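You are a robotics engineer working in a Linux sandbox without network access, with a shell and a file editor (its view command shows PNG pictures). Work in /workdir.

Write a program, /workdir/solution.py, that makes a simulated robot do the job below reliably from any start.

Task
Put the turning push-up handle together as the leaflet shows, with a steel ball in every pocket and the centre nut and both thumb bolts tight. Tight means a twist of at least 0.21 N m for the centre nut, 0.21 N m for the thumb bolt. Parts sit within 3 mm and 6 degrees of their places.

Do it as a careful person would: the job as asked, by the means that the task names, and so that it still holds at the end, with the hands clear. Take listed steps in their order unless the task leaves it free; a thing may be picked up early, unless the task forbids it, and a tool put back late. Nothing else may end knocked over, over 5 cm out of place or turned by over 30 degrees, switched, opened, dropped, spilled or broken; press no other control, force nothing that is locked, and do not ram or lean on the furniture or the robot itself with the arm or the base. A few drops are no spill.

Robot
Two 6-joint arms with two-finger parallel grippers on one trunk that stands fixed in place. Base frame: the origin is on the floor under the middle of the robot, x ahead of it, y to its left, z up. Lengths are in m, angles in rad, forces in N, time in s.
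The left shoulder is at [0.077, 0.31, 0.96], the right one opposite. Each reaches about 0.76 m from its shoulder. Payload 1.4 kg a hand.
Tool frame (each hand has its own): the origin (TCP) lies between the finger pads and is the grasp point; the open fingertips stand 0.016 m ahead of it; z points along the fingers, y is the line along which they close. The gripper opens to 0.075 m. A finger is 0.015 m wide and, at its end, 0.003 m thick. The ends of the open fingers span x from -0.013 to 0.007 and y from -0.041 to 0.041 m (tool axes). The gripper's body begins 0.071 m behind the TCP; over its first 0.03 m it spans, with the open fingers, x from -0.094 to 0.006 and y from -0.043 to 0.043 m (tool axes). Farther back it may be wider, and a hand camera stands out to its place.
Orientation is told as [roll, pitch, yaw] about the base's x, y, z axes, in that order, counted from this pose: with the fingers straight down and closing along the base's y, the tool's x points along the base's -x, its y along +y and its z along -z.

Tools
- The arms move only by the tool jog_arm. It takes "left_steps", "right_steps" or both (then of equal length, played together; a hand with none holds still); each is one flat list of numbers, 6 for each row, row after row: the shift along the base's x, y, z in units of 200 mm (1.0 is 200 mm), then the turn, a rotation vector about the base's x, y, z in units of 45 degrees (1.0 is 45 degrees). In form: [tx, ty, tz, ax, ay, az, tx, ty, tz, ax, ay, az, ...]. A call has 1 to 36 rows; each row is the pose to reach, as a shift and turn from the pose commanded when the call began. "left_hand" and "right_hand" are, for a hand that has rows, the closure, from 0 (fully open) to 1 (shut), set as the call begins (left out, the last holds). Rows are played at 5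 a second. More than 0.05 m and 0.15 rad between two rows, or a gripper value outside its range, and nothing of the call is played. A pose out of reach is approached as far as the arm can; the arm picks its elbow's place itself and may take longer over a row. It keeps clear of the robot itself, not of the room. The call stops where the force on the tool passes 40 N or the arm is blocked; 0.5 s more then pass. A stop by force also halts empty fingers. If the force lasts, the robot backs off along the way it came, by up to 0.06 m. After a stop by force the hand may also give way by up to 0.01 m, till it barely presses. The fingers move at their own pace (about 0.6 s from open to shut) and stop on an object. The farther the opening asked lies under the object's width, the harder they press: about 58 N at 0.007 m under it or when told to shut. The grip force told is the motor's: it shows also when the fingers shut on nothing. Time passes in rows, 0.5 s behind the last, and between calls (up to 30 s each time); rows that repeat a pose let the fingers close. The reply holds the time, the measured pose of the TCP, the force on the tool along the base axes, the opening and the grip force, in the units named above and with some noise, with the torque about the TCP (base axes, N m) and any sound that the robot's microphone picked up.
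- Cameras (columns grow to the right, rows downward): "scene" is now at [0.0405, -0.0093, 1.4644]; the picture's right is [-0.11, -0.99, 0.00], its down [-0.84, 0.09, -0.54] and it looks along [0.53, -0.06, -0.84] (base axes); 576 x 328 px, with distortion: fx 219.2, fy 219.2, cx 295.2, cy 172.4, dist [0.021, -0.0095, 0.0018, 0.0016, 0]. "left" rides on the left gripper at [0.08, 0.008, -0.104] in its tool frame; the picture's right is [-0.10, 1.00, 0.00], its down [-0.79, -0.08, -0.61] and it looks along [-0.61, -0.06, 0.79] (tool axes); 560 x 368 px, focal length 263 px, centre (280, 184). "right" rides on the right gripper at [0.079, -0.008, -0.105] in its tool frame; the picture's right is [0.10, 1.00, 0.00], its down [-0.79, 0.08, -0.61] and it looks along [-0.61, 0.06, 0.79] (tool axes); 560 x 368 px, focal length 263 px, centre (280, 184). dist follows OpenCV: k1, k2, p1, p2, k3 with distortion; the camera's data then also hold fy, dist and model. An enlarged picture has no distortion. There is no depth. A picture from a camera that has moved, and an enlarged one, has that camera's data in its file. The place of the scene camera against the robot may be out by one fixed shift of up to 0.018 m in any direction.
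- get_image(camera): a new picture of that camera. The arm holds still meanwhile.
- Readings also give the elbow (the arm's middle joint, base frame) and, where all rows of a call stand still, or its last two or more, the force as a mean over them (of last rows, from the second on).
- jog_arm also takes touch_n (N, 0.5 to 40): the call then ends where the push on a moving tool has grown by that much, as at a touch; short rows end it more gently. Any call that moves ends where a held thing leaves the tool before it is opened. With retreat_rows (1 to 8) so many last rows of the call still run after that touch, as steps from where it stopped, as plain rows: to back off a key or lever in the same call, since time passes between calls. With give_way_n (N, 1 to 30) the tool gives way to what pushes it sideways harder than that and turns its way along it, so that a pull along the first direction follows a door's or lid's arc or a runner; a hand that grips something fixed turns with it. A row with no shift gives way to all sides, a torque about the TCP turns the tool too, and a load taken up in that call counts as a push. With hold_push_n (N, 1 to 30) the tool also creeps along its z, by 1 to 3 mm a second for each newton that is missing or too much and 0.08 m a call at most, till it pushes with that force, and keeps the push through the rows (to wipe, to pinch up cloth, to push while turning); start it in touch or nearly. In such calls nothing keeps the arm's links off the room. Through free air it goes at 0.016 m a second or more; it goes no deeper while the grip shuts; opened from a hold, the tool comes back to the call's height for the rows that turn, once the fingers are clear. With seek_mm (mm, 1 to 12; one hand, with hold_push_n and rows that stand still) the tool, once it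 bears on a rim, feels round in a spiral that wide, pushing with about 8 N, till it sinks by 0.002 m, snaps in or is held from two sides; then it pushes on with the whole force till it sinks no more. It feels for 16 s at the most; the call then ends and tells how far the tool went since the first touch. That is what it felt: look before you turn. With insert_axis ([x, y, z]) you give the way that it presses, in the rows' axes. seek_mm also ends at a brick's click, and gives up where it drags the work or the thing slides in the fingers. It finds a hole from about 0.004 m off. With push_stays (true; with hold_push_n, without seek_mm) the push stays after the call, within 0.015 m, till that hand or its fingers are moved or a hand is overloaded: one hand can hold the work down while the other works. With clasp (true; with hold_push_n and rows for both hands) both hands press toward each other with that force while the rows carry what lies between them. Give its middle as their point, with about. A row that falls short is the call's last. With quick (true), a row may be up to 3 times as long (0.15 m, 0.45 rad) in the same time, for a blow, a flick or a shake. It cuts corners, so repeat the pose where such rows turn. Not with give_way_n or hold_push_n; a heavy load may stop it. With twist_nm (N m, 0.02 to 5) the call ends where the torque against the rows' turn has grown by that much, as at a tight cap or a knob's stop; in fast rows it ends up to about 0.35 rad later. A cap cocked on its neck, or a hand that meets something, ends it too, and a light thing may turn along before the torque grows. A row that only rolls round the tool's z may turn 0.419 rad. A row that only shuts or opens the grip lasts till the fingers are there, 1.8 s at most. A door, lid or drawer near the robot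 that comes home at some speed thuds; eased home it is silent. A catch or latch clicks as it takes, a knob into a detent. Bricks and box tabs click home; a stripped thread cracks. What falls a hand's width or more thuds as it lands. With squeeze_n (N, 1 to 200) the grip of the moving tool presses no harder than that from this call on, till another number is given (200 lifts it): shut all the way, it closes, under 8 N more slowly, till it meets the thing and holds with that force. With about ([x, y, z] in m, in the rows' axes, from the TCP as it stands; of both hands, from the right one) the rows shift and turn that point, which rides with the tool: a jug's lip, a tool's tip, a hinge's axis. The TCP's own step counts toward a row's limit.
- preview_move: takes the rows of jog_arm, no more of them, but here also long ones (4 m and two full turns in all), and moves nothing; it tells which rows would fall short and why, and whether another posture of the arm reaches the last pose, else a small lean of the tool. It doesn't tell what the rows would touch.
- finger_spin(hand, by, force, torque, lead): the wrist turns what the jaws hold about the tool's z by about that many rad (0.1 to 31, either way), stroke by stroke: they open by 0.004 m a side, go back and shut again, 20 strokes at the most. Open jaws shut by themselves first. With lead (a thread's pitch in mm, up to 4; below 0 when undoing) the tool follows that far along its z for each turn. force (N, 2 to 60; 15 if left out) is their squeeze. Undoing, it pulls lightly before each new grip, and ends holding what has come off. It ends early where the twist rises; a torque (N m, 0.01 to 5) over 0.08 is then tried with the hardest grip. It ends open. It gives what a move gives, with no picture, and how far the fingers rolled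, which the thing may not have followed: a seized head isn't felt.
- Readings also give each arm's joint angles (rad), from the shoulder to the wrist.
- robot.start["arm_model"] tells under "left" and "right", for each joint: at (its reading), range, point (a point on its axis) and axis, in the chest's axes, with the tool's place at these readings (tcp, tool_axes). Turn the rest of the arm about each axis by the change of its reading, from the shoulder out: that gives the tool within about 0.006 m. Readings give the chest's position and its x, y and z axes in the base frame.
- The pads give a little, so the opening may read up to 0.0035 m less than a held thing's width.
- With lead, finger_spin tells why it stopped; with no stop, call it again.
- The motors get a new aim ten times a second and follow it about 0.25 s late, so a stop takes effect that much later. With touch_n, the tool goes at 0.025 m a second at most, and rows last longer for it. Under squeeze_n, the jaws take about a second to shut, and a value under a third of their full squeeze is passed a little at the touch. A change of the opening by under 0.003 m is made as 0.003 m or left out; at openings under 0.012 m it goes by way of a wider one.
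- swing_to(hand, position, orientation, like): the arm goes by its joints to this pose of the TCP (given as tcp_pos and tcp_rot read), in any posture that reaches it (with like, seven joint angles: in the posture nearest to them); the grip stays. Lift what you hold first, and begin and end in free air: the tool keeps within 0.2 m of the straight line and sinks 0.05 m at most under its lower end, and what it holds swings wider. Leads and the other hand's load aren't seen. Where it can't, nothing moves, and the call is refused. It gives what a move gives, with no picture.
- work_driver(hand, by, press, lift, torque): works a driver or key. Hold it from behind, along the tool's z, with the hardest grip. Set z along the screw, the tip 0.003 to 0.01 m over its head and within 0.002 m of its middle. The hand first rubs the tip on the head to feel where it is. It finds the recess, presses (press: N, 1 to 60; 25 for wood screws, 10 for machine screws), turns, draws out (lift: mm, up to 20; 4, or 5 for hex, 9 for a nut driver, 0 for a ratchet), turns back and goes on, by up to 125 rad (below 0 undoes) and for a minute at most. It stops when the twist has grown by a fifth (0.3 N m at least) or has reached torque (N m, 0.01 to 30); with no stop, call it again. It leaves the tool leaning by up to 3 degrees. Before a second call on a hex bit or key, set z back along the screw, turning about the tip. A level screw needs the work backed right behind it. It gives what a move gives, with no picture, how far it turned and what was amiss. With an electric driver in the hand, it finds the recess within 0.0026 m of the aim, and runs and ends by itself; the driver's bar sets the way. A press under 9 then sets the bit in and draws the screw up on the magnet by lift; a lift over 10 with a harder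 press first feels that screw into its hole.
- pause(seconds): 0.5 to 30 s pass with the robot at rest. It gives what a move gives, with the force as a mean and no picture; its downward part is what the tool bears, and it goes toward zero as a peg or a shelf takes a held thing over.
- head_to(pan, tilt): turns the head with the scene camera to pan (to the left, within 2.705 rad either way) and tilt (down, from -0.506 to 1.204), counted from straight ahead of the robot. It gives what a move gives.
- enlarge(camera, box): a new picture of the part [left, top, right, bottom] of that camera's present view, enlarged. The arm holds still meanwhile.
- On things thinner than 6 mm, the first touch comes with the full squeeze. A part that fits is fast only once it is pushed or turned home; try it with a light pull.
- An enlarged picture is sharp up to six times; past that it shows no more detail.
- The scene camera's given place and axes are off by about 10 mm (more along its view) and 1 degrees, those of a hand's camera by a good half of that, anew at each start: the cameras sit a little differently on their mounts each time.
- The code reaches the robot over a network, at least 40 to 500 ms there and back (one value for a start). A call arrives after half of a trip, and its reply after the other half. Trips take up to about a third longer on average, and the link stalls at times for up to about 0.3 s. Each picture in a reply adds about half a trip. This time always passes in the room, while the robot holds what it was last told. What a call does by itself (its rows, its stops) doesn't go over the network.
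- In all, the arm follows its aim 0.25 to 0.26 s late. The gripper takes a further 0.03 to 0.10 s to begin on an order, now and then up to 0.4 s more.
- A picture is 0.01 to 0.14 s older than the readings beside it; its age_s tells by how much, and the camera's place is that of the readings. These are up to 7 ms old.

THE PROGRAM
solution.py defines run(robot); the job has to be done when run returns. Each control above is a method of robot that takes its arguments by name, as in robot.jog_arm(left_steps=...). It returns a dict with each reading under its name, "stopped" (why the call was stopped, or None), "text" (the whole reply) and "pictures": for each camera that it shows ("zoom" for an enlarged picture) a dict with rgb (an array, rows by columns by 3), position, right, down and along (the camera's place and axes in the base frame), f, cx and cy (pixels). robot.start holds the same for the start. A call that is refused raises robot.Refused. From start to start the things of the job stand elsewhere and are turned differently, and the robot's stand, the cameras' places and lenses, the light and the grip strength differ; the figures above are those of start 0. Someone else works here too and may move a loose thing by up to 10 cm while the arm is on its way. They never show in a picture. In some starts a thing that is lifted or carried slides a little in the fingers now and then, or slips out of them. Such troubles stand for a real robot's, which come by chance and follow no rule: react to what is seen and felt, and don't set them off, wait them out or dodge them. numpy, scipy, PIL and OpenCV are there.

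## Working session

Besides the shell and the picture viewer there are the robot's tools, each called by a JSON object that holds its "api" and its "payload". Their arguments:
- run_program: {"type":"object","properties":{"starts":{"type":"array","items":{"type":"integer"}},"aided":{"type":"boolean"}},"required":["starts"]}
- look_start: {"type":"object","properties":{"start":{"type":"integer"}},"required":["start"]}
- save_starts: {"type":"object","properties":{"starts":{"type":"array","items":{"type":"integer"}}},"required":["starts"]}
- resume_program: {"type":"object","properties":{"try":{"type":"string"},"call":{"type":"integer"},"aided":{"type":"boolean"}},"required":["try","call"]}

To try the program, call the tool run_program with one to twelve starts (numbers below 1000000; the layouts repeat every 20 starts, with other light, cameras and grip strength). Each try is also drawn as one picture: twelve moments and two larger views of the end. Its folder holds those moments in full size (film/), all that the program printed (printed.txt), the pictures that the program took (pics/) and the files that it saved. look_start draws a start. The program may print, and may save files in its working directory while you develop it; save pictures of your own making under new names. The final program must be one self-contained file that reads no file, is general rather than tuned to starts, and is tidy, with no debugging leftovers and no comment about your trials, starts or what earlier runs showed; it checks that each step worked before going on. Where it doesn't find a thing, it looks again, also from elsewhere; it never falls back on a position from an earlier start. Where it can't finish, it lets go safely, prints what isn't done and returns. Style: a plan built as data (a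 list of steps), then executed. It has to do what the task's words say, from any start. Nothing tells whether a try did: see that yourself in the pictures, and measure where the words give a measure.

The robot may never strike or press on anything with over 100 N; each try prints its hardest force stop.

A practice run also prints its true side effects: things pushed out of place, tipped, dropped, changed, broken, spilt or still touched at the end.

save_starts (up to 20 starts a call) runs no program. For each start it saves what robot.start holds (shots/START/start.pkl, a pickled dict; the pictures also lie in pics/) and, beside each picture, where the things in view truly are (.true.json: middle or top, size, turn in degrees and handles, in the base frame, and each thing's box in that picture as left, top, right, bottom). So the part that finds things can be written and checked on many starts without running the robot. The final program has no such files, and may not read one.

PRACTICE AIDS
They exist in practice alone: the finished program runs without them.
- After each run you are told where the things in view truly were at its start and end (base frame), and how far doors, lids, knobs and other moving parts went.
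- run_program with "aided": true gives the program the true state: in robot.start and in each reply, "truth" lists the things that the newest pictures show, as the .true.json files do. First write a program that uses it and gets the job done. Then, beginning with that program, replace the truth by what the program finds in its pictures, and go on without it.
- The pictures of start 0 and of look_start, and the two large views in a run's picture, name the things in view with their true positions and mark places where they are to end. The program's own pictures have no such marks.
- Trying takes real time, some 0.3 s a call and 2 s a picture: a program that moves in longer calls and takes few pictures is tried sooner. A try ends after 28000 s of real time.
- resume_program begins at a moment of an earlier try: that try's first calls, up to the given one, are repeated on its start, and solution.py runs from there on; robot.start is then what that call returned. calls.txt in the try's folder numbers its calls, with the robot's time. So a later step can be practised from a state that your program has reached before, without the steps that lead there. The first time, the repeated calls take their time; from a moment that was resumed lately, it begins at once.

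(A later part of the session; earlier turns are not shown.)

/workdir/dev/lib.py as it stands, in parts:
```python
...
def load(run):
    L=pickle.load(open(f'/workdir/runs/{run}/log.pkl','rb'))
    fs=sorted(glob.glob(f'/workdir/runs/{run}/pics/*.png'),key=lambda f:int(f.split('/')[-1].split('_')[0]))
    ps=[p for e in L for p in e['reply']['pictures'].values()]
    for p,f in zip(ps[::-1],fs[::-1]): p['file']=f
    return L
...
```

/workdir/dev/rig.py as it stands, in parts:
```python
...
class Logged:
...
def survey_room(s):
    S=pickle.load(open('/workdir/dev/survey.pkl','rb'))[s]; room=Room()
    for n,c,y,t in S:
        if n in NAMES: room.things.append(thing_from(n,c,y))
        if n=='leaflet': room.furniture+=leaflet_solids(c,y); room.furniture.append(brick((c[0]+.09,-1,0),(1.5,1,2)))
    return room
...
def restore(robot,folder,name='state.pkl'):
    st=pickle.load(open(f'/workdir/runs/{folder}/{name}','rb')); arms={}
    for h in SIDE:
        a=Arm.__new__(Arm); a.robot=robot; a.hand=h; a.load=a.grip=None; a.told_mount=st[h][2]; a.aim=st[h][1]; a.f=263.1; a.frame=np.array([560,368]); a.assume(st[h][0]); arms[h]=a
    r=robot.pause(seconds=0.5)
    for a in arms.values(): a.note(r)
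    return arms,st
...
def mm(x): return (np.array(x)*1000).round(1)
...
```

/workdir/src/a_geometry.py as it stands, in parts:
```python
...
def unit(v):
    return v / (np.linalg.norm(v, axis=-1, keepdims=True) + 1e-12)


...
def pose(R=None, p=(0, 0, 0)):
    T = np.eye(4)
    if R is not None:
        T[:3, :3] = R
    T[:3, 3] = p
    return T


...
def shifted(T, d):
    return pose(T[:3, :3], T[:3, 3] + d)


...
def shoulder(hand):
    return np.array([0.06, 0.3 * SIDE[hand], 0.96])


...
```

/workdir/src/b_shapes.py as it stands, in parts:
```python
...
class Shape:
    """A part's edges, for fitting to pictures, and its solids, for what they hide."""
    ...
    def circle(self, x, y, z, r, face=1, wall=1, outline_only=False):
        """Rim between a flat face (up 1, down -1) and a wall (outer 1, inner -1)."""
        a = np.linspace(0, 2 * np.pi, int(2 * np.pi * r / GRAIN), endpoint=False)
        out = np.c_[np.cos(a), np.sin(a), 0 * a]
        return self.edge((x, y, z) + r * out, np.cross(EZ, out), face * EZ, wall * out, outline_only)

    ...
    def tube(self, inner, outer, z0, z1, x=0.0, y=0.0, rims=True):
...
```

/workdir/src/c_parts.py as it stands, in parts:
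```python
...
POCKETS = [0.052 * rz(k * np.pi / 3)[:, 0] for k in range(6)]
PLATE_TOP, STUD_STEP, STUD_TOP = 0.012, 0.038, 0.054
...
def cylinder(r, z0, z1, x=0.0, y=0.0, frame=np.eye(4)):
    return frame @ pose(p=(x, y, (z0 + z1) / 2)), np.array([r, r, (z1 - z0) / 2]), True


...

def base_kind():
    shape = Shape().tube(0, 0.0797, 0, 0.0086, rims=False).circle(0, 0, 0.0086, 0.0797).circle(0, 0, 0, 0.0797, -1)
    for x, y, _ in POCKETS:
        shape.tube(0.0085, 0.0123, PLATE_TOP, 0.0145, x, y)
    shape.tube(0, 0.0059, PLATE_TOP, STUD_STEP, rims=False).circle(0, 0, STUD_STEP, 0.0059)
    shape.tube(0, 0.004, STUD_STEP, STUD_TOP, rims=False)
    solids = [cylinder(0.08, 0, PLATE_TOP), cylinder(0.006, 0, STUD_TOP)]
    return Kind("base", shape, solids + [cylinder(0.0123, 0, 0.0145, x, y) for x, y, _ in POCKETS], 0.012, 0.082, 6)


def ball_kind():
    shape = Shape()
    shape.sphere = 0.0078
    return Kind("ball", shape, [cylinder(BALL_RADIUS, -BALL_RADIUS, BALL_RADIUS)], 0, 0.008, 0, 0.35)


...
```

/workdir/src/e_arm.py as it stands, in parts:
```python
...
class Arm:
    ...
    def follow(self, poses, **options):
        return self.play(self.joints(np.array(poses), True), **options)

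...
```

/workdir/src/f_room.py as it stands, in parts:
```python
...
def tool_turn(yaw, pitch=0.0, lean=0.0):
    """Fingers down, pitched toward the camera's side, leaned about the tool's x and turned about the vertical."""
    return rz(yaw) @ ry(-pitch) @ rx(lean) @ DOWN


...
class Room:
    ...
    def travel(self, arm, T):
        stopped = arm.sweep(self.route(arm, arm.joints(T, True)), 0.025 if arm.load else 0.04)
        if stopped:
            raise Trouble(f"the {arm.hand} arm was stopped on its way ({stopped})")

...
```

View /workdir/pics/m.png

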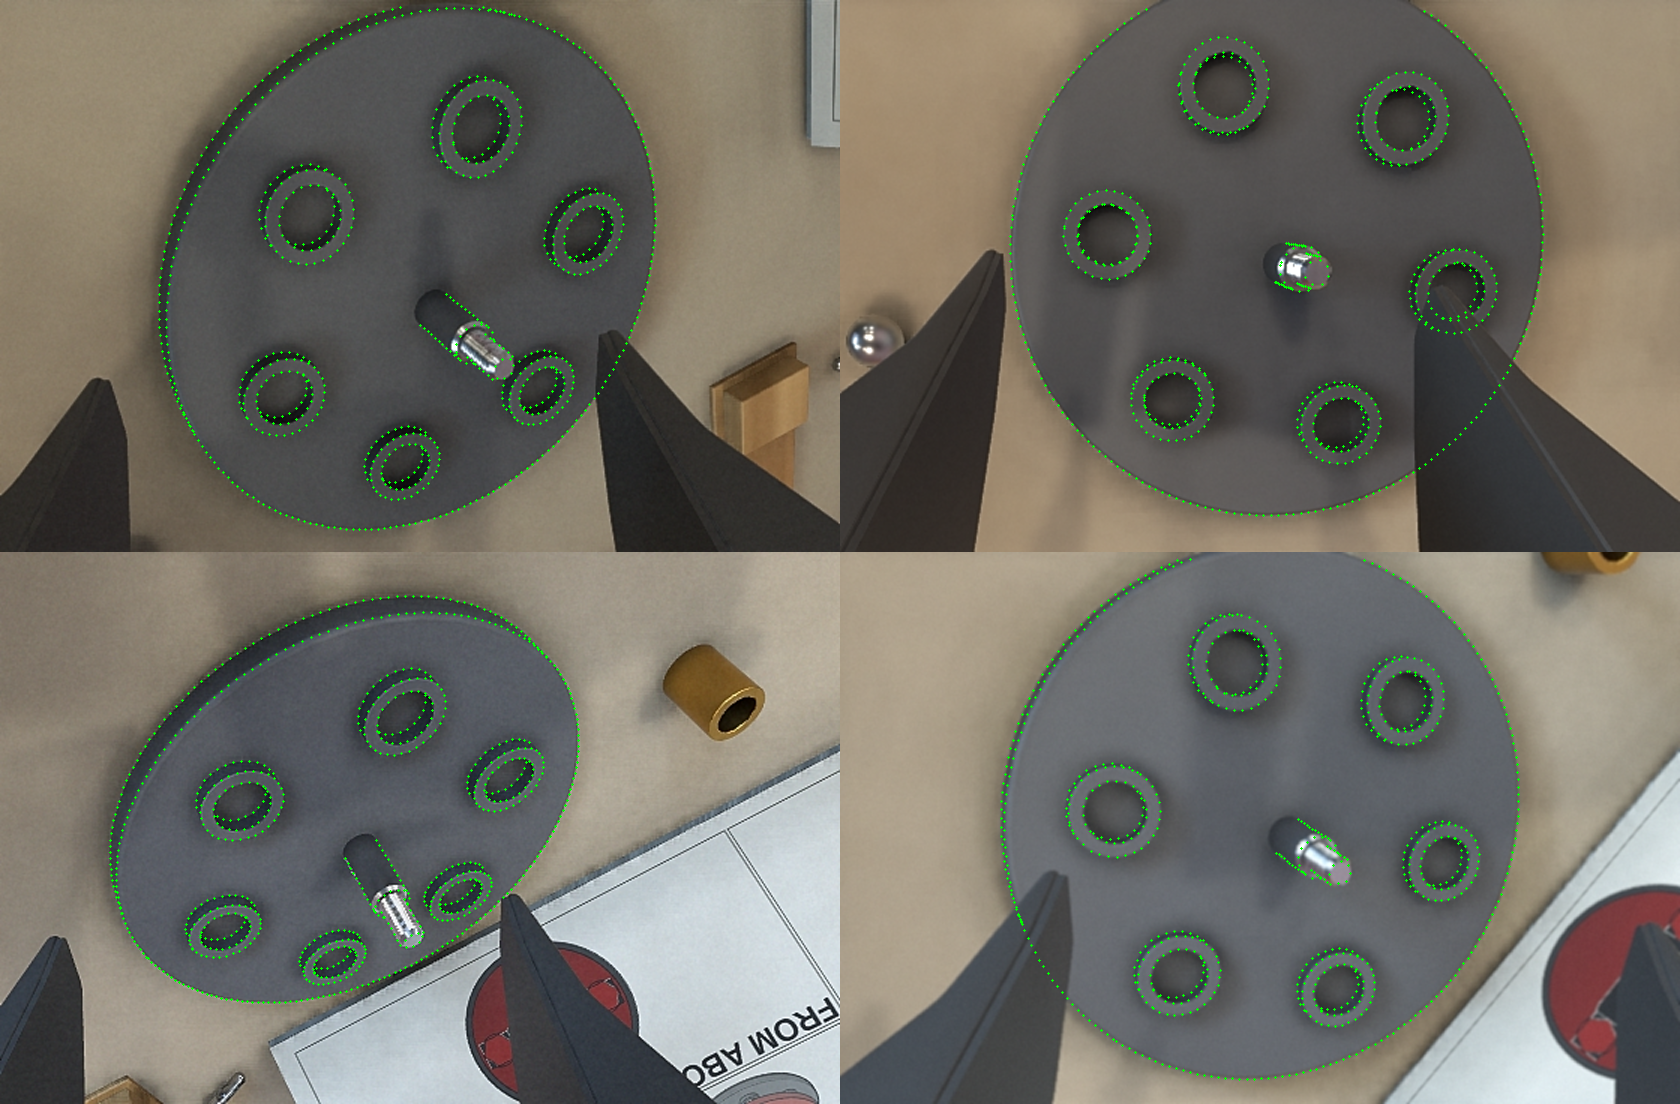

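```bash
cd /workdir; python3 - <<'E'
s=open('src/c_parts.py').read()
a=s.index('def base_kind'); b=s.index('    solids = [cylinder(0.08')
s=s[:a]+'''def base_kind():
    shape = Shape().tube(0, 0.0797, 0.0023, 0.011)
    for x, y, _ in POCKETS:
        shape.tube(0.0085, 0.0123, PLATE_TOP, 0.0166, x, y)
    shape.tube(0, 0.0059, PLATE_TOP, STUD_STEP, rims=False).circle(0, 0, STUD_STEP, 0.0059)
    shape.tube(0, 0.004, STUD_STEP, STUD_TOP, rims=False).circle(0, 0, STUD_TOP, 0.003)
'''+s[b:]
s=s.replace("cylinder(0.0123, 0, 0.0145, x, y)","cylinder(0.0123, 0, 0.0166, x, y)").replace("shape.sphere = 0.0078","shape.sphere = 0.0079")
open('src/c_parts.py','w').write(s)
E
cat >> dev/rig.py <<'E'
def calls(folder):
    f=open(f'/workdir/runs/{folder}/calls.pkl','rb'); out=[]
    while True:
        try: out.append(pickle.load(f))
        except EOFError: return out
E
python3 - <<'E'
exec(open('/workdir/dev/rig.py').read())
C=calls('011_start10')
for n,k,r in C[3:20]: print(np.array(k['right_steps']).reshape(-1,6)[-1]*200,r['right_tcp_pos'],r['right_tcp_rot'],r['right_ft_force'],r['right_joint angles'])
print(C[5][2]['text'])
E
cat > solution.py <<'E'
exec(open('/workdir/dev/rig.py').read())
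def run(robot):
    robot=Logged(robot); room=survey_room(10)
    arms,st=restore(robot,'008_start10'); arm=arms['right']
    X=pose(tool_turn(.6,0.2),[0.46,-0.04,0.85])
    room.travel(arm,X); rad=unit((X[:3,3]-shoulder('right'))*(1,1,0)); tan=np.cross(EZ,rad); B=np.array([rad,tan,EZ])
    for name,n in (('12 rows',12),('30 rows',30)):
        E=[]
        for k in range(6):
            arm.follow([shifted(X,.015*EZ)]*3+[shifted(X,.015*EZ*(1-(i+1)/n)) for i in range(n)]+[X])
            E.append(B@(arm.tool-X)[:3,3])
        print(name); print(mm(E).T)
    for name,ax in (('down',-EZ),('out',rad),('back',-rad),('tan',tan)):
        E=[]
        for k in range(12):
            X=shifted(X,.001*ax); arm.follow([X]); E.append(np.r_[B@(arm.tool-X)[:3,3],B@arm.force/1000])
        print(name); print(mm(E).T)
E
```

```text
[0. 0. 0. 0. 0. 0.] [0.4408, -0.0448, 0.8553] [-0.004, -0.037, 0.62] [-0.4, -0.6, 0.6] [0.593, 0.993, 0.0, 0.846, 1.265, 1.574, -0.026]
[-0.9068 -0.2154 -2.5162  0.0048  0.0018  0.    ] [0.4395, -0.0453, 0.851] [-0.003, -0.031, 0.62] [1.0, -0.2, 0.7] [0.595, 0.993, 0.0, 0.862, 1.253, 1.574, -0.026]
[-0.0112  0.123   0.4624  0.0016  0.0006  0.    ] [0.439, -0.0456, 0.8505] [-0.004, -0.03, 0.62] [1.3, 1.2, 0.6] [0.595, 0.993, 0.0, 0.866, 1.253, 1.574, -0.026]
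[0.3354 0.3328 0.8088 0.0012 0.0004 0.    ] [0.4392, -0.0453, 0.8529] [-0.004, -0.031, 0.62] [-1.0, -0.3, 0.0] [0.595, 0.993, 0.0, 0.855, 1.26, 1.574, -0.026]
[ 0.1978  0.1244 -0.8662 -0.0002 -0.     -0.    ] [0.4404, -0.0445, 0.8536] [-0.003, -0.036, 0.62] [-1.0, -0.1, 0.7] [0.595, 0.993, 0.0, 0.852, 1.26, 1.574, -0.026]
[-0.6286 -0.4288 -1.3326 -0.     -0.     -0.    ] [0.4371, -0.0474, 0.8466] [-0.004, -0.019, 0.62] [-5.8, -4.2, -0.9] [0.593, 0.995, 0.0, 0.88, 1.248, 1.574, -0.026]
[1.6358 1.573  3.4828 0.0054 0.0022 0.    ] [0.4418, -0.0439, 0.8564] [-0.004, -0.039, 0.62] [1.4, -0.9, 0.3] [0.595, 1.002, 0.0, 0.826, 1.276, 1.574, -0.026]
[-1.6018 -0.842  -3.2762  0.003   0.0012  0.    ] [0.4377, -0.0462, 0.847] [-0.003, -0.021, 0.62] [2.2, 1.9, 0.0] [0.595, 1.0, 0.0, 0.869, 1.251, 1.574, -0.024]
[ 0.9794 -0.6672  3.2372 -0.0158 -0.006  -0.0002] [0.4393, -0.0453, 0.8529] [-0.003, -0.026, 0.62] [-4.1, -3.2, -1.1] [0.595, 1.0, 0.0, 0.845, 1.271, 1.574, -0.024]
[ 0.115   0.1138 -0.8932  0.0004  0.0002  0.    ] [0.4399, -0.0453, 0.8519] [-0.003, -0.03, 0.619] [1.3, 0.4, 0.4] [0.593, 1.0, 0.0, 0.848, 1.264, 1.574, -0.024]
[-0.2944  0.1204 -0.173   0.0038  0.0014  0.    ] [0.438, -0.0459, 0.8481] [-0.004, -0.023, 0.62] [1.4, 1.2, 0.7] [0.595, 1.0, 0.0, 0.864, 1.255, 1.574, -0.024]
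[ 1.016   0.5302  2.4528 -0.0018 -0.0008 -0.    ] [0.4395, -0.0447, 0.8548] [-0.003, -0.03, 0.619] [1.1, -0.9, 0.1] [0.595, 1.0, 0.0, 0.836, 1.276, 1.574, -0.024]
[-0.0144 -0.2996 -2.203  -0.0034 -0.0014 -0.    ] [0.4402, -0.045, 0.8525] [-0.004, -0.031, 0.62] [1.1, 0.3, 0.9] [0.593, 1.0, 0.0, 0.846, 1.265, 1.574, -0.024]
[-0.5022 -0.0856 -0.5864  0.003   0.0012  0.    ] [0.4396, -0.0455, 0.8505] [-0.003, -0.028, 0.62] [0.6, 0.7, -0.8] [0.593, 1.0, 0.0, 0.853, 1.26, 1.574, -0.024]
[-0.0894  0.2576  0.7972  0.0038  0.0014  0.    ] [0.4396, -0.0452, 0.8515] [-0.003, -0.03, 0.62] [0.7, 1.0, -0.5] [0.595, 1.0, 0.0, 0.848, 1.264, 1.574, -0.024]
[-0.084   0.051   0.1074  0.0012  0.0004  0.    ] [0.4407, -0.0447, 0.8533] [-0.003, -0.033, 0.62] [0.5, 0.0, 0.9] [0.595, 1.0, 0.0, 0.841, 1.267, 1.574, -0.024]
[-0.1466 -0.6878  0.498  -0.007  -0.0026 -0.0002] [0.4394, -0.0454, 0.8536] [-0.003, -0.031, 0.618] [-1.7, -1.3, 0.4] [0.595, 0.995, 0.0, 0.852, 1.265, 1.574, -0.023]
clock: 92.4
left_tcp_pos: [0.2558, 0.4033, 0.9991]
left_tcp_rot: [-0.019, -0.04, -0.04]
left_ft_force: [0.3, 0.7, 0.7]
left_ft_torque: [0.0, 0.01, -0.01]
left_finger_gap: 0.0749
left_grip_force: 0.1
left_joint angles: [-0.422, -0.068, 0.0, 1.81, 1.374, 1.536, -0.463]
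left_elbow: [0.0621, 0.301, 1.2231]
right_tcp_pos: [0.439, -0.0456, 0.8505]
right_tcp_rot: [-0.004, -0.03, 0.62]
right_ft_force: [1.3, 1.2, 0.6]
right_ft_torque: [-0.01, 0.03, -0.01]
right_finger_gap: 0.0749
right_grip_force: 0.2
right_joint angles: [0.595, 0.993, 0.0, 0.866, 1.253, 1.574, -0.026]
right_elbow: [0.26, -0.165, 1.1041]
right joints allow a turn about the tool's z of: [2.094, -2.094]
chest position: [-0.0, -0.0001, 0.9599]
chest axes: [[1.0, 0.0, 0.0], [0.0, 1.0, 0.0], [0.0, 0.0, 1.0]]
head pan, tilt: [0.108, 1.087]
```

{"api": "resume_program", "payload": {"try": "008_start10", "call": 40, "aided": true}}

```text
start 10: the program ran to its end; ended at 201 s after 62 calls; force stops 0; side effects: none; picture: runs/012_start10/film.png
truly, at the start (base frame, m): handle base middle [0.48, -0.025, 0.767], turned -90.0 degrees; steel ball middle [0.29, 0.172, 0.748], turned 173.0 degrees; steel ball middle [0.336, 0.04, 0.748], turned 17.0 degrees; steel ball middle [0.391, 0.312, 0.748], turned 170.0 degrees; steel ball middle [0.477, 0.204, 0.748], turned -116.0 degrees; steel ball middle [0.346, 0.172, 0.756], turned -14.0 degrees; steel ball middle [0.305, -0.012, 0.748], turned 50.0 degrees; bronze bush middle [0.494, 0.101, 0.753], turned -49.0 degrees; turning disc middle [0.377, -0.262, 0.753], turned 4.0 degrees; grip bar middle [0.653, -0.262, 0.756], turned 82.0 degrees; upright middle [0.344, 0.285, 0.77], turned -175.0 degrees; upright middle [0.48, 0.252, 0.77], turned 96.0 degrees; centre nut middle [0.332, -0.107, 0.748], turned 3.0 degrees; thumb bolt middle [0.607, -0.155, 0.749], turned 20.0 degrees; thumb bolt middle [0.552, -0.341, 0.749], turned -86.0 degrees; leaflet middle [0.654, 0.115, 0.882], turned -90.0 degrees
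truly, at the end (base frame, m): handle base middle [0.48, -0.025, 0.767], turned -90.0 degrees; steel ball middle [0.29, 0.172, 0.748], turned 173.0 degrees; steel ball middle [0.336, 0.04, 0.748], turned 17.0 degrees; steel ball middle [0.391, 0.312, 0.748], turned 170.0 degrees; steel ball middle [0.477, 0.204, 0.748], turned -116.0 degrees; steel ball middle [0.346, 0.172, 0.756], turned -14.0 degrees; steel ball middle [0.305, -0.012, 0.748], turned 50.0 degrees; bronze bush middle [0.494, 0.101, 0.753], turned -49.0 degrees; turning disc middle [0.377, -0.262, 0.753], turned 4.0 degrees; grip bar middle [0.653, -0.262, 0.756], turned 82.0 degrees; upright middle [0.344, 0.285, 0.77], turned -175.0 degrees; upright middle [0.48, 0.252, 0.77], turned 96.0 degrees; centre nut middle [0.332, -0.107, 0.748], turned 3.0 degrees; thumb bolt middle [0.607, -0.155, 0.749], turned 20.0 degrees; thumb bolt middle [0.552, -0.341, 0.749], turned -86.0 degrees; leaflet middle [0.654, 0.115, 0.882], turned -90.0 degrees
12 rows
[[-0.3  0.9  0.5  0.5  0.4 -0.8]
 [-0.4 -0.2 -0.3 -0.1 -0.2 -0.2]
 [ 3.   4.4  2.5  2.6  2.   1.6]]
30 rows
[[ 0.1 -0.1  1.1  0.9 -0.2  1.2]
 [-0.3 -0.1 -0.2 -0.2  0.   0.1]
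 [ 2.5  2.3  4.   3.5  2.4  3.9]]
down
[[-0.2  0.4  0.2 -0.1 -0.3  0.9  0.8  1.5 -0.1  0.4  0.   0.8]
 [-0.5  0.5  1.  -0.1 -0.5 -0.1 -0.1 -0.1 -0.5  0.7  0.5 -0.2]
 [ 2.2  3.1  2.9  3.   2.6  3.6  4.6  4.7  3.3  4.   3.5  4. ]
 [ 0.7  5.5  2.1  0.3 -0.8  0.4 -0.5 -0.2 -0.3  4.3  7.1  1.3]
 [-0.4 -0.4  0.2 -0.5  0.5  0.9 -0.  -0.2  0.2 -0.3 -0.8  0.9]
 [ 0.9  0.1  1.6  0.3 -0.7  0.7  0.6  0.5  0.6  0.3 -0.4  0. ]]
out
[[-0.8 -1.   0.1  0.3  0.3  1.1  1.2  1.5  0.5  0.3  1.   0.6]
 [-0.4 -0.2 -0.4 -0.8 -0.5 -0.4 -0.3 -0.2 -0.1 -0.2 -0.4 -0.7]
 [ 3.3  2.4  3.   2.7  2.9  3.1  2.8  3.1  2.9  1.7  1.6  2.3]
 [-1.4  1.1 -2.4 -6.3 -2.2 -1.8 -1.7  2.4 -1.7 -2.4 -8.8 -2.5]
 [-0.3 -0.6  0.6 -0.7 -0.5  0.3 -0.4  0.4  0.6 -0.4  0.1 -0.2]
 [ 0.1  0.1  0.4 -0.5  0.3  0.1 -0.4  0.7  0.4  0.2 -1.2 -0.1]]
back
[[ 1.2  0.3 -2.  -1.7 -1.2 -1.3 -2.1 -1.3 -1.1 -0.2 -1.1 -1.6]
 [-0.4 -0.2 -0.3 -0.5 -0.  -0.5 -0.4 -0.4 -0.1 -0.3 -0.1 -0.4]
 [ 2.   0.2 -2.6 -3.  -3.4 -2.9 -3.9 -4.1 -2.9 -3.3 -3.7 -3.3]
 [ 2.1  0.7  3.5  3.1  3.7  1.5  2.1  2.9  5.3  2.3  3.2  3.6]
 [-0.3  0.4 -0.3 -0.4 -0.5  1.   0.3  0.1 -0.3  0.9  0.  -0.1]
 [-0.2  0.8  0.4 -0.1 -0.2 -1.1  0.  -0.4  0.3 -0.7  0.5  0.4]]
tan
[[-1.9 -1.7 -1.8 -1.8 -1.6 -1.6 -1.7 -1.7 -1.7 -1.5 -1.6 -1.5]
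 [-0.4 -1.1 -0.8 -0.5 -0.3 -1.3 -0.4 -0.2 -0.5 -0.1 -0.3 -0.4]
 [-3.4 -3.2 -3.3 -3.2 -3.2 -3.1 -3.1 -3.7 -2.9 -3.  -2.9 -3.1]
 [-3.9  2.8  0.4  0.4 -0.1  0.5 -0.4  0.7  1.  -0.1  1.6  1.7]
 [-0.2 -0.7 -0.1 -0.4  0.6  0.  -0.6 -0.9 -0.4 -0.1 -0.5 -0.1]
 [-1.4 -0.6 -0.9 -0.4 -0.7  0.4 -0.5  1.2 -0.3 -0.5  0.2 -0.3]]
```

```bash
cd /workdir; ls; wc -l src/*.py dev/*.py; cat src/a_geometry.py src/b_shapes.py
```

```text
dev
pics
runs
shots
solution.py
src
start0
  167 src/a_geometry.py
  129 src/b_shapes.py
  171 src/c_parts.py
  146 src/d_fit.py
  127 src/e_arm.py
  124 src/f_room.py
  122 src/g_calibrate.py
  104 src/h_grasp.py
   80 dev/base0.py
   19 dev/kin0.py
   52 dev/lib.py
   13 dev/mont.py
   83 dev/rig.py
    9 dev/show.py
    5 dev/t0.py
    8 dev/t1.py
    8 dev/t10.py
   41 dev/t11.py
   22 dev/t12.py
   31 dev/t13.py
   12 dev/t14.py
   17 dev/t15.py
   22 dev/t16.py
   19 dev/t17.py
    9 dev/t2.py
   14 dev/t3.py
    9 dev/t4.py
   30 dev/t5.py
   19 dev/t6.py
   16 dev/t7.py
   32 dev/t8.py
   30 dev/t9.py
  160 dev/vis0.py
 1850 total
"""Assembles the turning push-up handle: balls, bush, disc, nut, uprights, bar, bolts.

Parts are found with the head camera and measured by fitting edge models to the hand
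cameras' pictures. The arms are calibrated on the handle's base at the start. The job
itself is the list PLAN at the end of this file.
"""
import itertools
from dataclasses import dataclass, field

import cv2
import numpy as np
from scipy import ndimage
from scipy.optimize import least_squares
from scipy.spatial import ConvexHull
from scipy.spatial.transform import Rotation

# ---------------------------------------------------------------- geometry

EX, EY, EZ = np.eye(3)
DEG = np.pi / 180
TABLE_Z = 0.74


class Trouble(Exception):
    """A step did not work."""


def unit(v):
    return v / (np.linalg.norm(v, axis=-1, keepdims=True) + 1e-12)


def norm(v):
    return float(np.linalg.norm(v))


def rot(v):
    """Rotation matrix of a rotation vector."""
    return cv2.Rodrigues(np.asarray(v, float))[0]


def rotvec(R):
    return Rotation.from_matrix(R).as_rotvec()


def rx(a):
    return rot((a, 0, 0))


def ry(a):
    return rot((0, a, 0))


def rz(a):
    return rot((0, 0, a))


def pose(R=None, p=(0, 0, 0)):
    T = np.eye(4)
    if R is not None:
        T[:3, :3] = R
    T[:3, 3] = p
    return T


def inv(T):
    return pose(T[:3, :3].T, -T[:3, :3].T @ T[:3, 3])


def apply(T, P):
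    return np.asarray(P, float) @ T[:3, :3].T + T[:3, 3]


def shifted(T, d):
    return pose(T[:3, :3], T[:3, 3] + d)


def turned(T, w, pivot):
    """T turned by the rotation vector w about a point."""
    R = rot(w)
    return pose(R @ T[:3, :3], pivot + R @ (T[:3, 3] - pivot))


def swing(a, b):
    """Shortest rotation vector that takes direction a to direction b."""
    axis = np.cross(a, b)
    return unit(axis) * np.arctan2(norm(axis), a @ b)


def offset(A, B):
    """Shift and turn that take pose A to pose B."""
    return np.r_[B[:3, 3] - A[:3, 3], rotvec(B[:3, :3] @ A[:3, :3].T)]


def moved(T, x):
    return pose(rot(x[3:]) @ T[:3, :3], T[:3, 3] + x[:3])


def heading(v):
    return float(np.arctan2(v[1], v[0]))


def wrap(a, period=2 * np.pi):
    return (a + period / 2) % period - period / 2


def tilt(T):
    return float(np.arccos(np.clip(T[2, 2], -1, 1)))


def standing(xy, yaw=0.0, z=TABLE_Z):
    return pose(rz(yaw), (xy[0], xy[1], z))


# ---------------------------------------------------------------- arm kinematics

SIDE = {"left": 1, "right": -1}
DOWN = np.diag([-1.0, 1.0, -1.0])
UPPER_ARM, FOREARM, WRIST = 0.264, (0.245, 0.06), 0.074
HAND = np.array([-0.044, 0, -0.1663])
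JOINT_LOW = np.array([-2.5, -1.536, -1.536, -3.107, -1.536, -2.059])
JOINT_HIGH = np.array([2.5, 2.059, 1.483, -0.035, 1.536, 2.059])


def shoulder(hand):
    return np.array([0.06, 0.3 * SIDE[hand], 0.96])


def links(hand, q):
    """Elbow, wrist pitch joint, wrist centre and tool pose at the joint angles q."""
    R = rz(q[0])
    p = shoulder(hand) + 0.02 * R[:, 0]
    points = []
    for angle, link in zip(q[1:4], ((0, 0, UPPER_ARM), (FOREARM[0], 0, FOREARM[1]), (0, 0, -WRIST))):
        R = R @ ry(angle)
        p = p + R @ link
        points.append(p)
    R = R @ rx(q[4]) @ rz(q[5])
    return np.array(points), pose(R @ DOWN, p + R @ HAND)


def forward(hand, q):
    return links(hand, q)[1]


def inverse(hand, T, stretch=False):
    """Joint angles for one tool pose or a stack of them; out of reach NaN, or the arm stretched toward it."""
    R = T[..., :3, :3] @ DOWN
    w = T[..., :3, 3] - R @ HAND - shoulder(hand)
    pan = np.arctan2(w[..., 1], w[..., 0])
    c, s = np.cos(pan)[..., None], np.sin(pan)[..., None]
    ahead, across = c * R[..., 0, :] + s * R[..., 1, :], c * R[..., 1, :] - s * R[..., 0, :]
    pitch = np.arctan2(ahead[..., 2], R[..., 2, 2])
    x = np.hypot(w[..., 0], w[..., 1]) - 0.02 + WRIST * np.sin(pitch)
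    z = w[..., 2] + WRIST * np.cos(pitch)
    fore = np.hypot(*FOREARM)
    cos_bend = (x * x + z * z - UPPER_ARM ** 2 - fore ** 2) / (2 * UPPER_ARM * fore)
    bend = np.where((abs(cos_bend) <= 1) | stretch, np.arccos(np.clip(cos_bend, -1, 1)), np.nan)
    lift = np.arctan2(x, z) - np.arctan2(fore * np.sin(bend), UPPER_ARM + fore * np.cos(bend))
    elbow = bend - np.arctan2(*FOREARM)
    return np.stack([pan, lift, elbow, pitch - lift - elbow, np.arcsin(np.clip(-across[..., 2], -1, 1)),
                     np.arctan2(across[..., 0], across[..., 1])], -1)


def slack(q):
    """How far the joints are from their ends and the elbow from being straight (rad)."""
    room = np.minimum(q - JOINT_LOW, JOINT_HIGH - q).min(-1)
    return np.nan_to_num(np.minimum(room, 0.5 * (q[..., 2] + np.arctan2(*FOREARM))), nan=-1.0)
# ---------------------------------------------------------------- edge models

GRAIN = 0.0004


class Shape:
    """A part's edges, for fitting to pictures, and its solids, for what they hide."""

    def __init__(self):
        self.edges = np.zeros((0, 13))  # point, tangent, two face normals, outline-only flag
        self.flanks = []                # surfaces of revolution: frame, heights, radii
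        self.tubes = []                 # x, y, inner and outer radius, bottom, top
        self.hulls = []                 # convex solids as half-spaces
        self.sphere = None

    def edge(self, P, tangent, n1, n2, outline_only=False):
        columns = [np.broadcast_to(c, P.shape) for c in (P, tangent, n1, n2)]
        self.edges = np.vstack([self.edges, np.c_[np.hstack(columns), np.full(len(P), outline_only)]])
        return self

    def line(self, a, b, n1=(0, 0, 0), n2=(0, 0, 0), outline_only=False):
        a, b = np.array(a, float), np.array(b, float)
        count = max(3, int(norm(b - a) / GRAIN))
        P = a + np.outer((np.arange(count) + 0.5) / count, b - a)
        return self.edge(P, unit(b - a), n1, n2, outline_only)

    def circle(self, x, y, z, r, face=1, wall=1, outline_only=False):
        """Rim between a flat face (up 1, down -1) and a wall (outer 1, inner -1)."""
        a = np.linspace(0, 2 * np.pi, int(2 * np.pi * r / GRAIN), endpoint=False)
        out = np.c_[np.cos(a), np.sin(a), 0 * a]
        return self.edge((x, y, z) + r * out, np.cross(EZ, out), face * EZ, wall * out, outline_only)

    def flank(self, z, r, frame=np.eye(4)):
        heights = np.arange(z[0] + GRAIN, z[-1], GRAIN)
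        self.flanks.append((frame, heights, np.interp(heights, z, r)))
        return self

    def tube(self, inner, outer, z0, z1, x=0.0, y=0.0, rims=True):
        self.tubes.append((x, y, inner, outer, z0, z1))
        if z1 - z0 > 0.0048:
            self.flank((z0 + 0.0005, z1 - 0.0005), (outer, outer), pose(p=(x, y, 0)))
        if rims:
            self.circle(x, y, z1, outer).circle(x, y, z0, outer, -1)
            if inner:
                self.circle(x, y, z1, inner, 1, -1).circle(x, y, z0, inner, -1, -1)
        return self

    def hull(self, points):
        self.hulls.append(np.unique(ConvexHull(points).equations.round(7), axis=0))
        return self

    def box(self, low, high):
        span = np.array([low, high], float)
        for i, j, k in ((0, 1, 2), (1, 2, 0), (2, 0, 1)):
            for s, t in itertools.product((0, 1), repeat=2):
                a = np.zeros(3)
                a[i], a[j], a[k] = span[0, i], span[s, j], span[t, k]
                self.line(a, a + np.eye(3)[i] * (span[1, i] - span[0, i]),
                          np.eye(3)[j] * (2 * s - 1), np.eye(3)[k] * (2 * t - 1))
        return self.hull(list(itertools.product(*span.T)))

    def star(self, radius, lobe, z0, z1):
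        """Six-lobed knob with a lobe along x."""
        def outline(count):
            a = np.linspace(0, 2 * np.pi, count, endpoint=False)
            P = (radius + lobe * np.cos(6 * a))[:, None] * np.c_[np.cos(a), np.sin(a), 0 * a]
            return P, unit(np.roll(P, -1, 0) - np.roll(P, 1, 0))
        P, along = outline(216)
        self.edge(P + z1 * EZ, along, EZ, np.cross(along, EZ))
        self.edge(P + z0 * EZ, along, -EZ, np.cross(along, EZ))
        P, _ = outline(72)
        faces = np.cross(unit(np.roll(P, -1, 0) - P), EZ)
        for i in np.flatnonzero((np.arange(72) + 2) % 12 < 5):
            self.line(P[i] + (z0 + 0.001) * EZ, P[i] + (z1 - 0.001) * EZ, faces[i - 1], faces[i], True)
        self.tubes.append((0, 0, 0, radius - lobe, z0, z1))
        return self

    def outline(self, eye, spacing):
        """Points and tangents of the edges turned to an eye, about `spacing` apart."""
        stride = max(1, int(round(spacing / GRAIN)))
        E = self.edges[::stride]
        sight = eye - E[:, :3]
        front1, front2 = (sight * E[:, 6:9]).sum(1) >= 0, (sight * E[:, 9:12]).sum(1) >= 0
        E = E[np.where(E[:, 12] > 0, front1 != front2, front1 | front2)]
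        points, tangents = [E[:, :3]], [E[:, 3:6]]
        for frame, z, r in self.flanks:
            e = apply(inv(frame), eye)
            slope, z, r = np.gradient(r, z)[::stride], z[::stride], r[::stride]
            cosine = (r + slope * (e[2] - z)) / max(np.hypot(e[0], e[1]), 1e-6)
            slope, z, r, cosine = (v[abs(cosine) < 0.98] for v in (slope, z, r, cosine))
            for side in (1, -1):
                a = heading(e) + side * np.arccos(cosine)
                points.append(apply(frame, np.c_[r * np.cos(a), r * np.sin(a), z]))
                tangents.append(np.c_[slope * np.cos(a), slope * np.sin(a), 1 + 0 * a] @ frame[:3, :3].T)
        if self.sphere:
            sight, share = unit(eye), self.sphere / norm(eye)
            a = np.linspace(0, 2 * np.pi, max(24, 126 // stride), endpoint=False)
            out = np.c_[np.cos(a), np.sin(a), 0 * a] @ rot(swing(EZ, sight)).T
            points.append(self.sphere * (share * sight + np.sqrt(max(1 - share ** 2, 0)) * out))
            tangents.append(np.cross(sight, out))
        return np.vstack(points), np.vstack(tangents)

    def hides(self, eye, P, skin=0.0002):
        """Which of the points lie behind this part, seen from the eye."""
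        reach = np.linalg.norm(P - eye, axis=1)
        D = (P - eye) / reach[:, None] + 1e-9
        hidden = np.zeros(len(P), bool)
        flat = D[:, 0] ** 2 + D[:, 1] ** 2
        for x, y, inner, outer, z0, z1 in self.tubes:
            ox, oy = eye[0] - x, eye[1] - y
            t0, t1 = (z0 + skin - eye[2]) / D[:, 2], (z1 - skin - eye[2]) / D[:, 2]
            mid = -(ox * D[:, 0] + oy * D[:, 1]) / flat
            half = np.sqrt(np.maximum(mid * mid - (ox * ox + oy * oy - (outer - skin) ** 2) / flat, 0))
            near = np.maximum(np.maximum(np.minimum(t0, t1), mid - half), 0)
            far = np.minimum(np.minimum(np.maximum(t0, t1), mid + half), reach)
            through = far > near
            if inner:
                widest = np.maximum(*(np.hypot(ox + t * D[:, 0], oy + t * D[:, 1]) for t in (near, far)))
                through &= widest > inner + skin
            hidden |= through
        for planes in self.hulls:
            rate = D @ planes[:, :3].T + 1e-12
            t = -(planes[:, :3] @ eye + planes[:, 3] + skin) / rate
            near, far = np.where(rate < 0, t, 0).max(1), np.where(rate > 0, t, 9).min(1)
            hidden |= np.maximum(near, 0) < np.minimum(far, reach)
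        if self.sphere:
            t = np.clip(-D @ eye, 0, reach)
            hidden |= np.linalg.norm(eye + t[:, None] * D, axis=1) < self.sphere - skin
        return hidden
```

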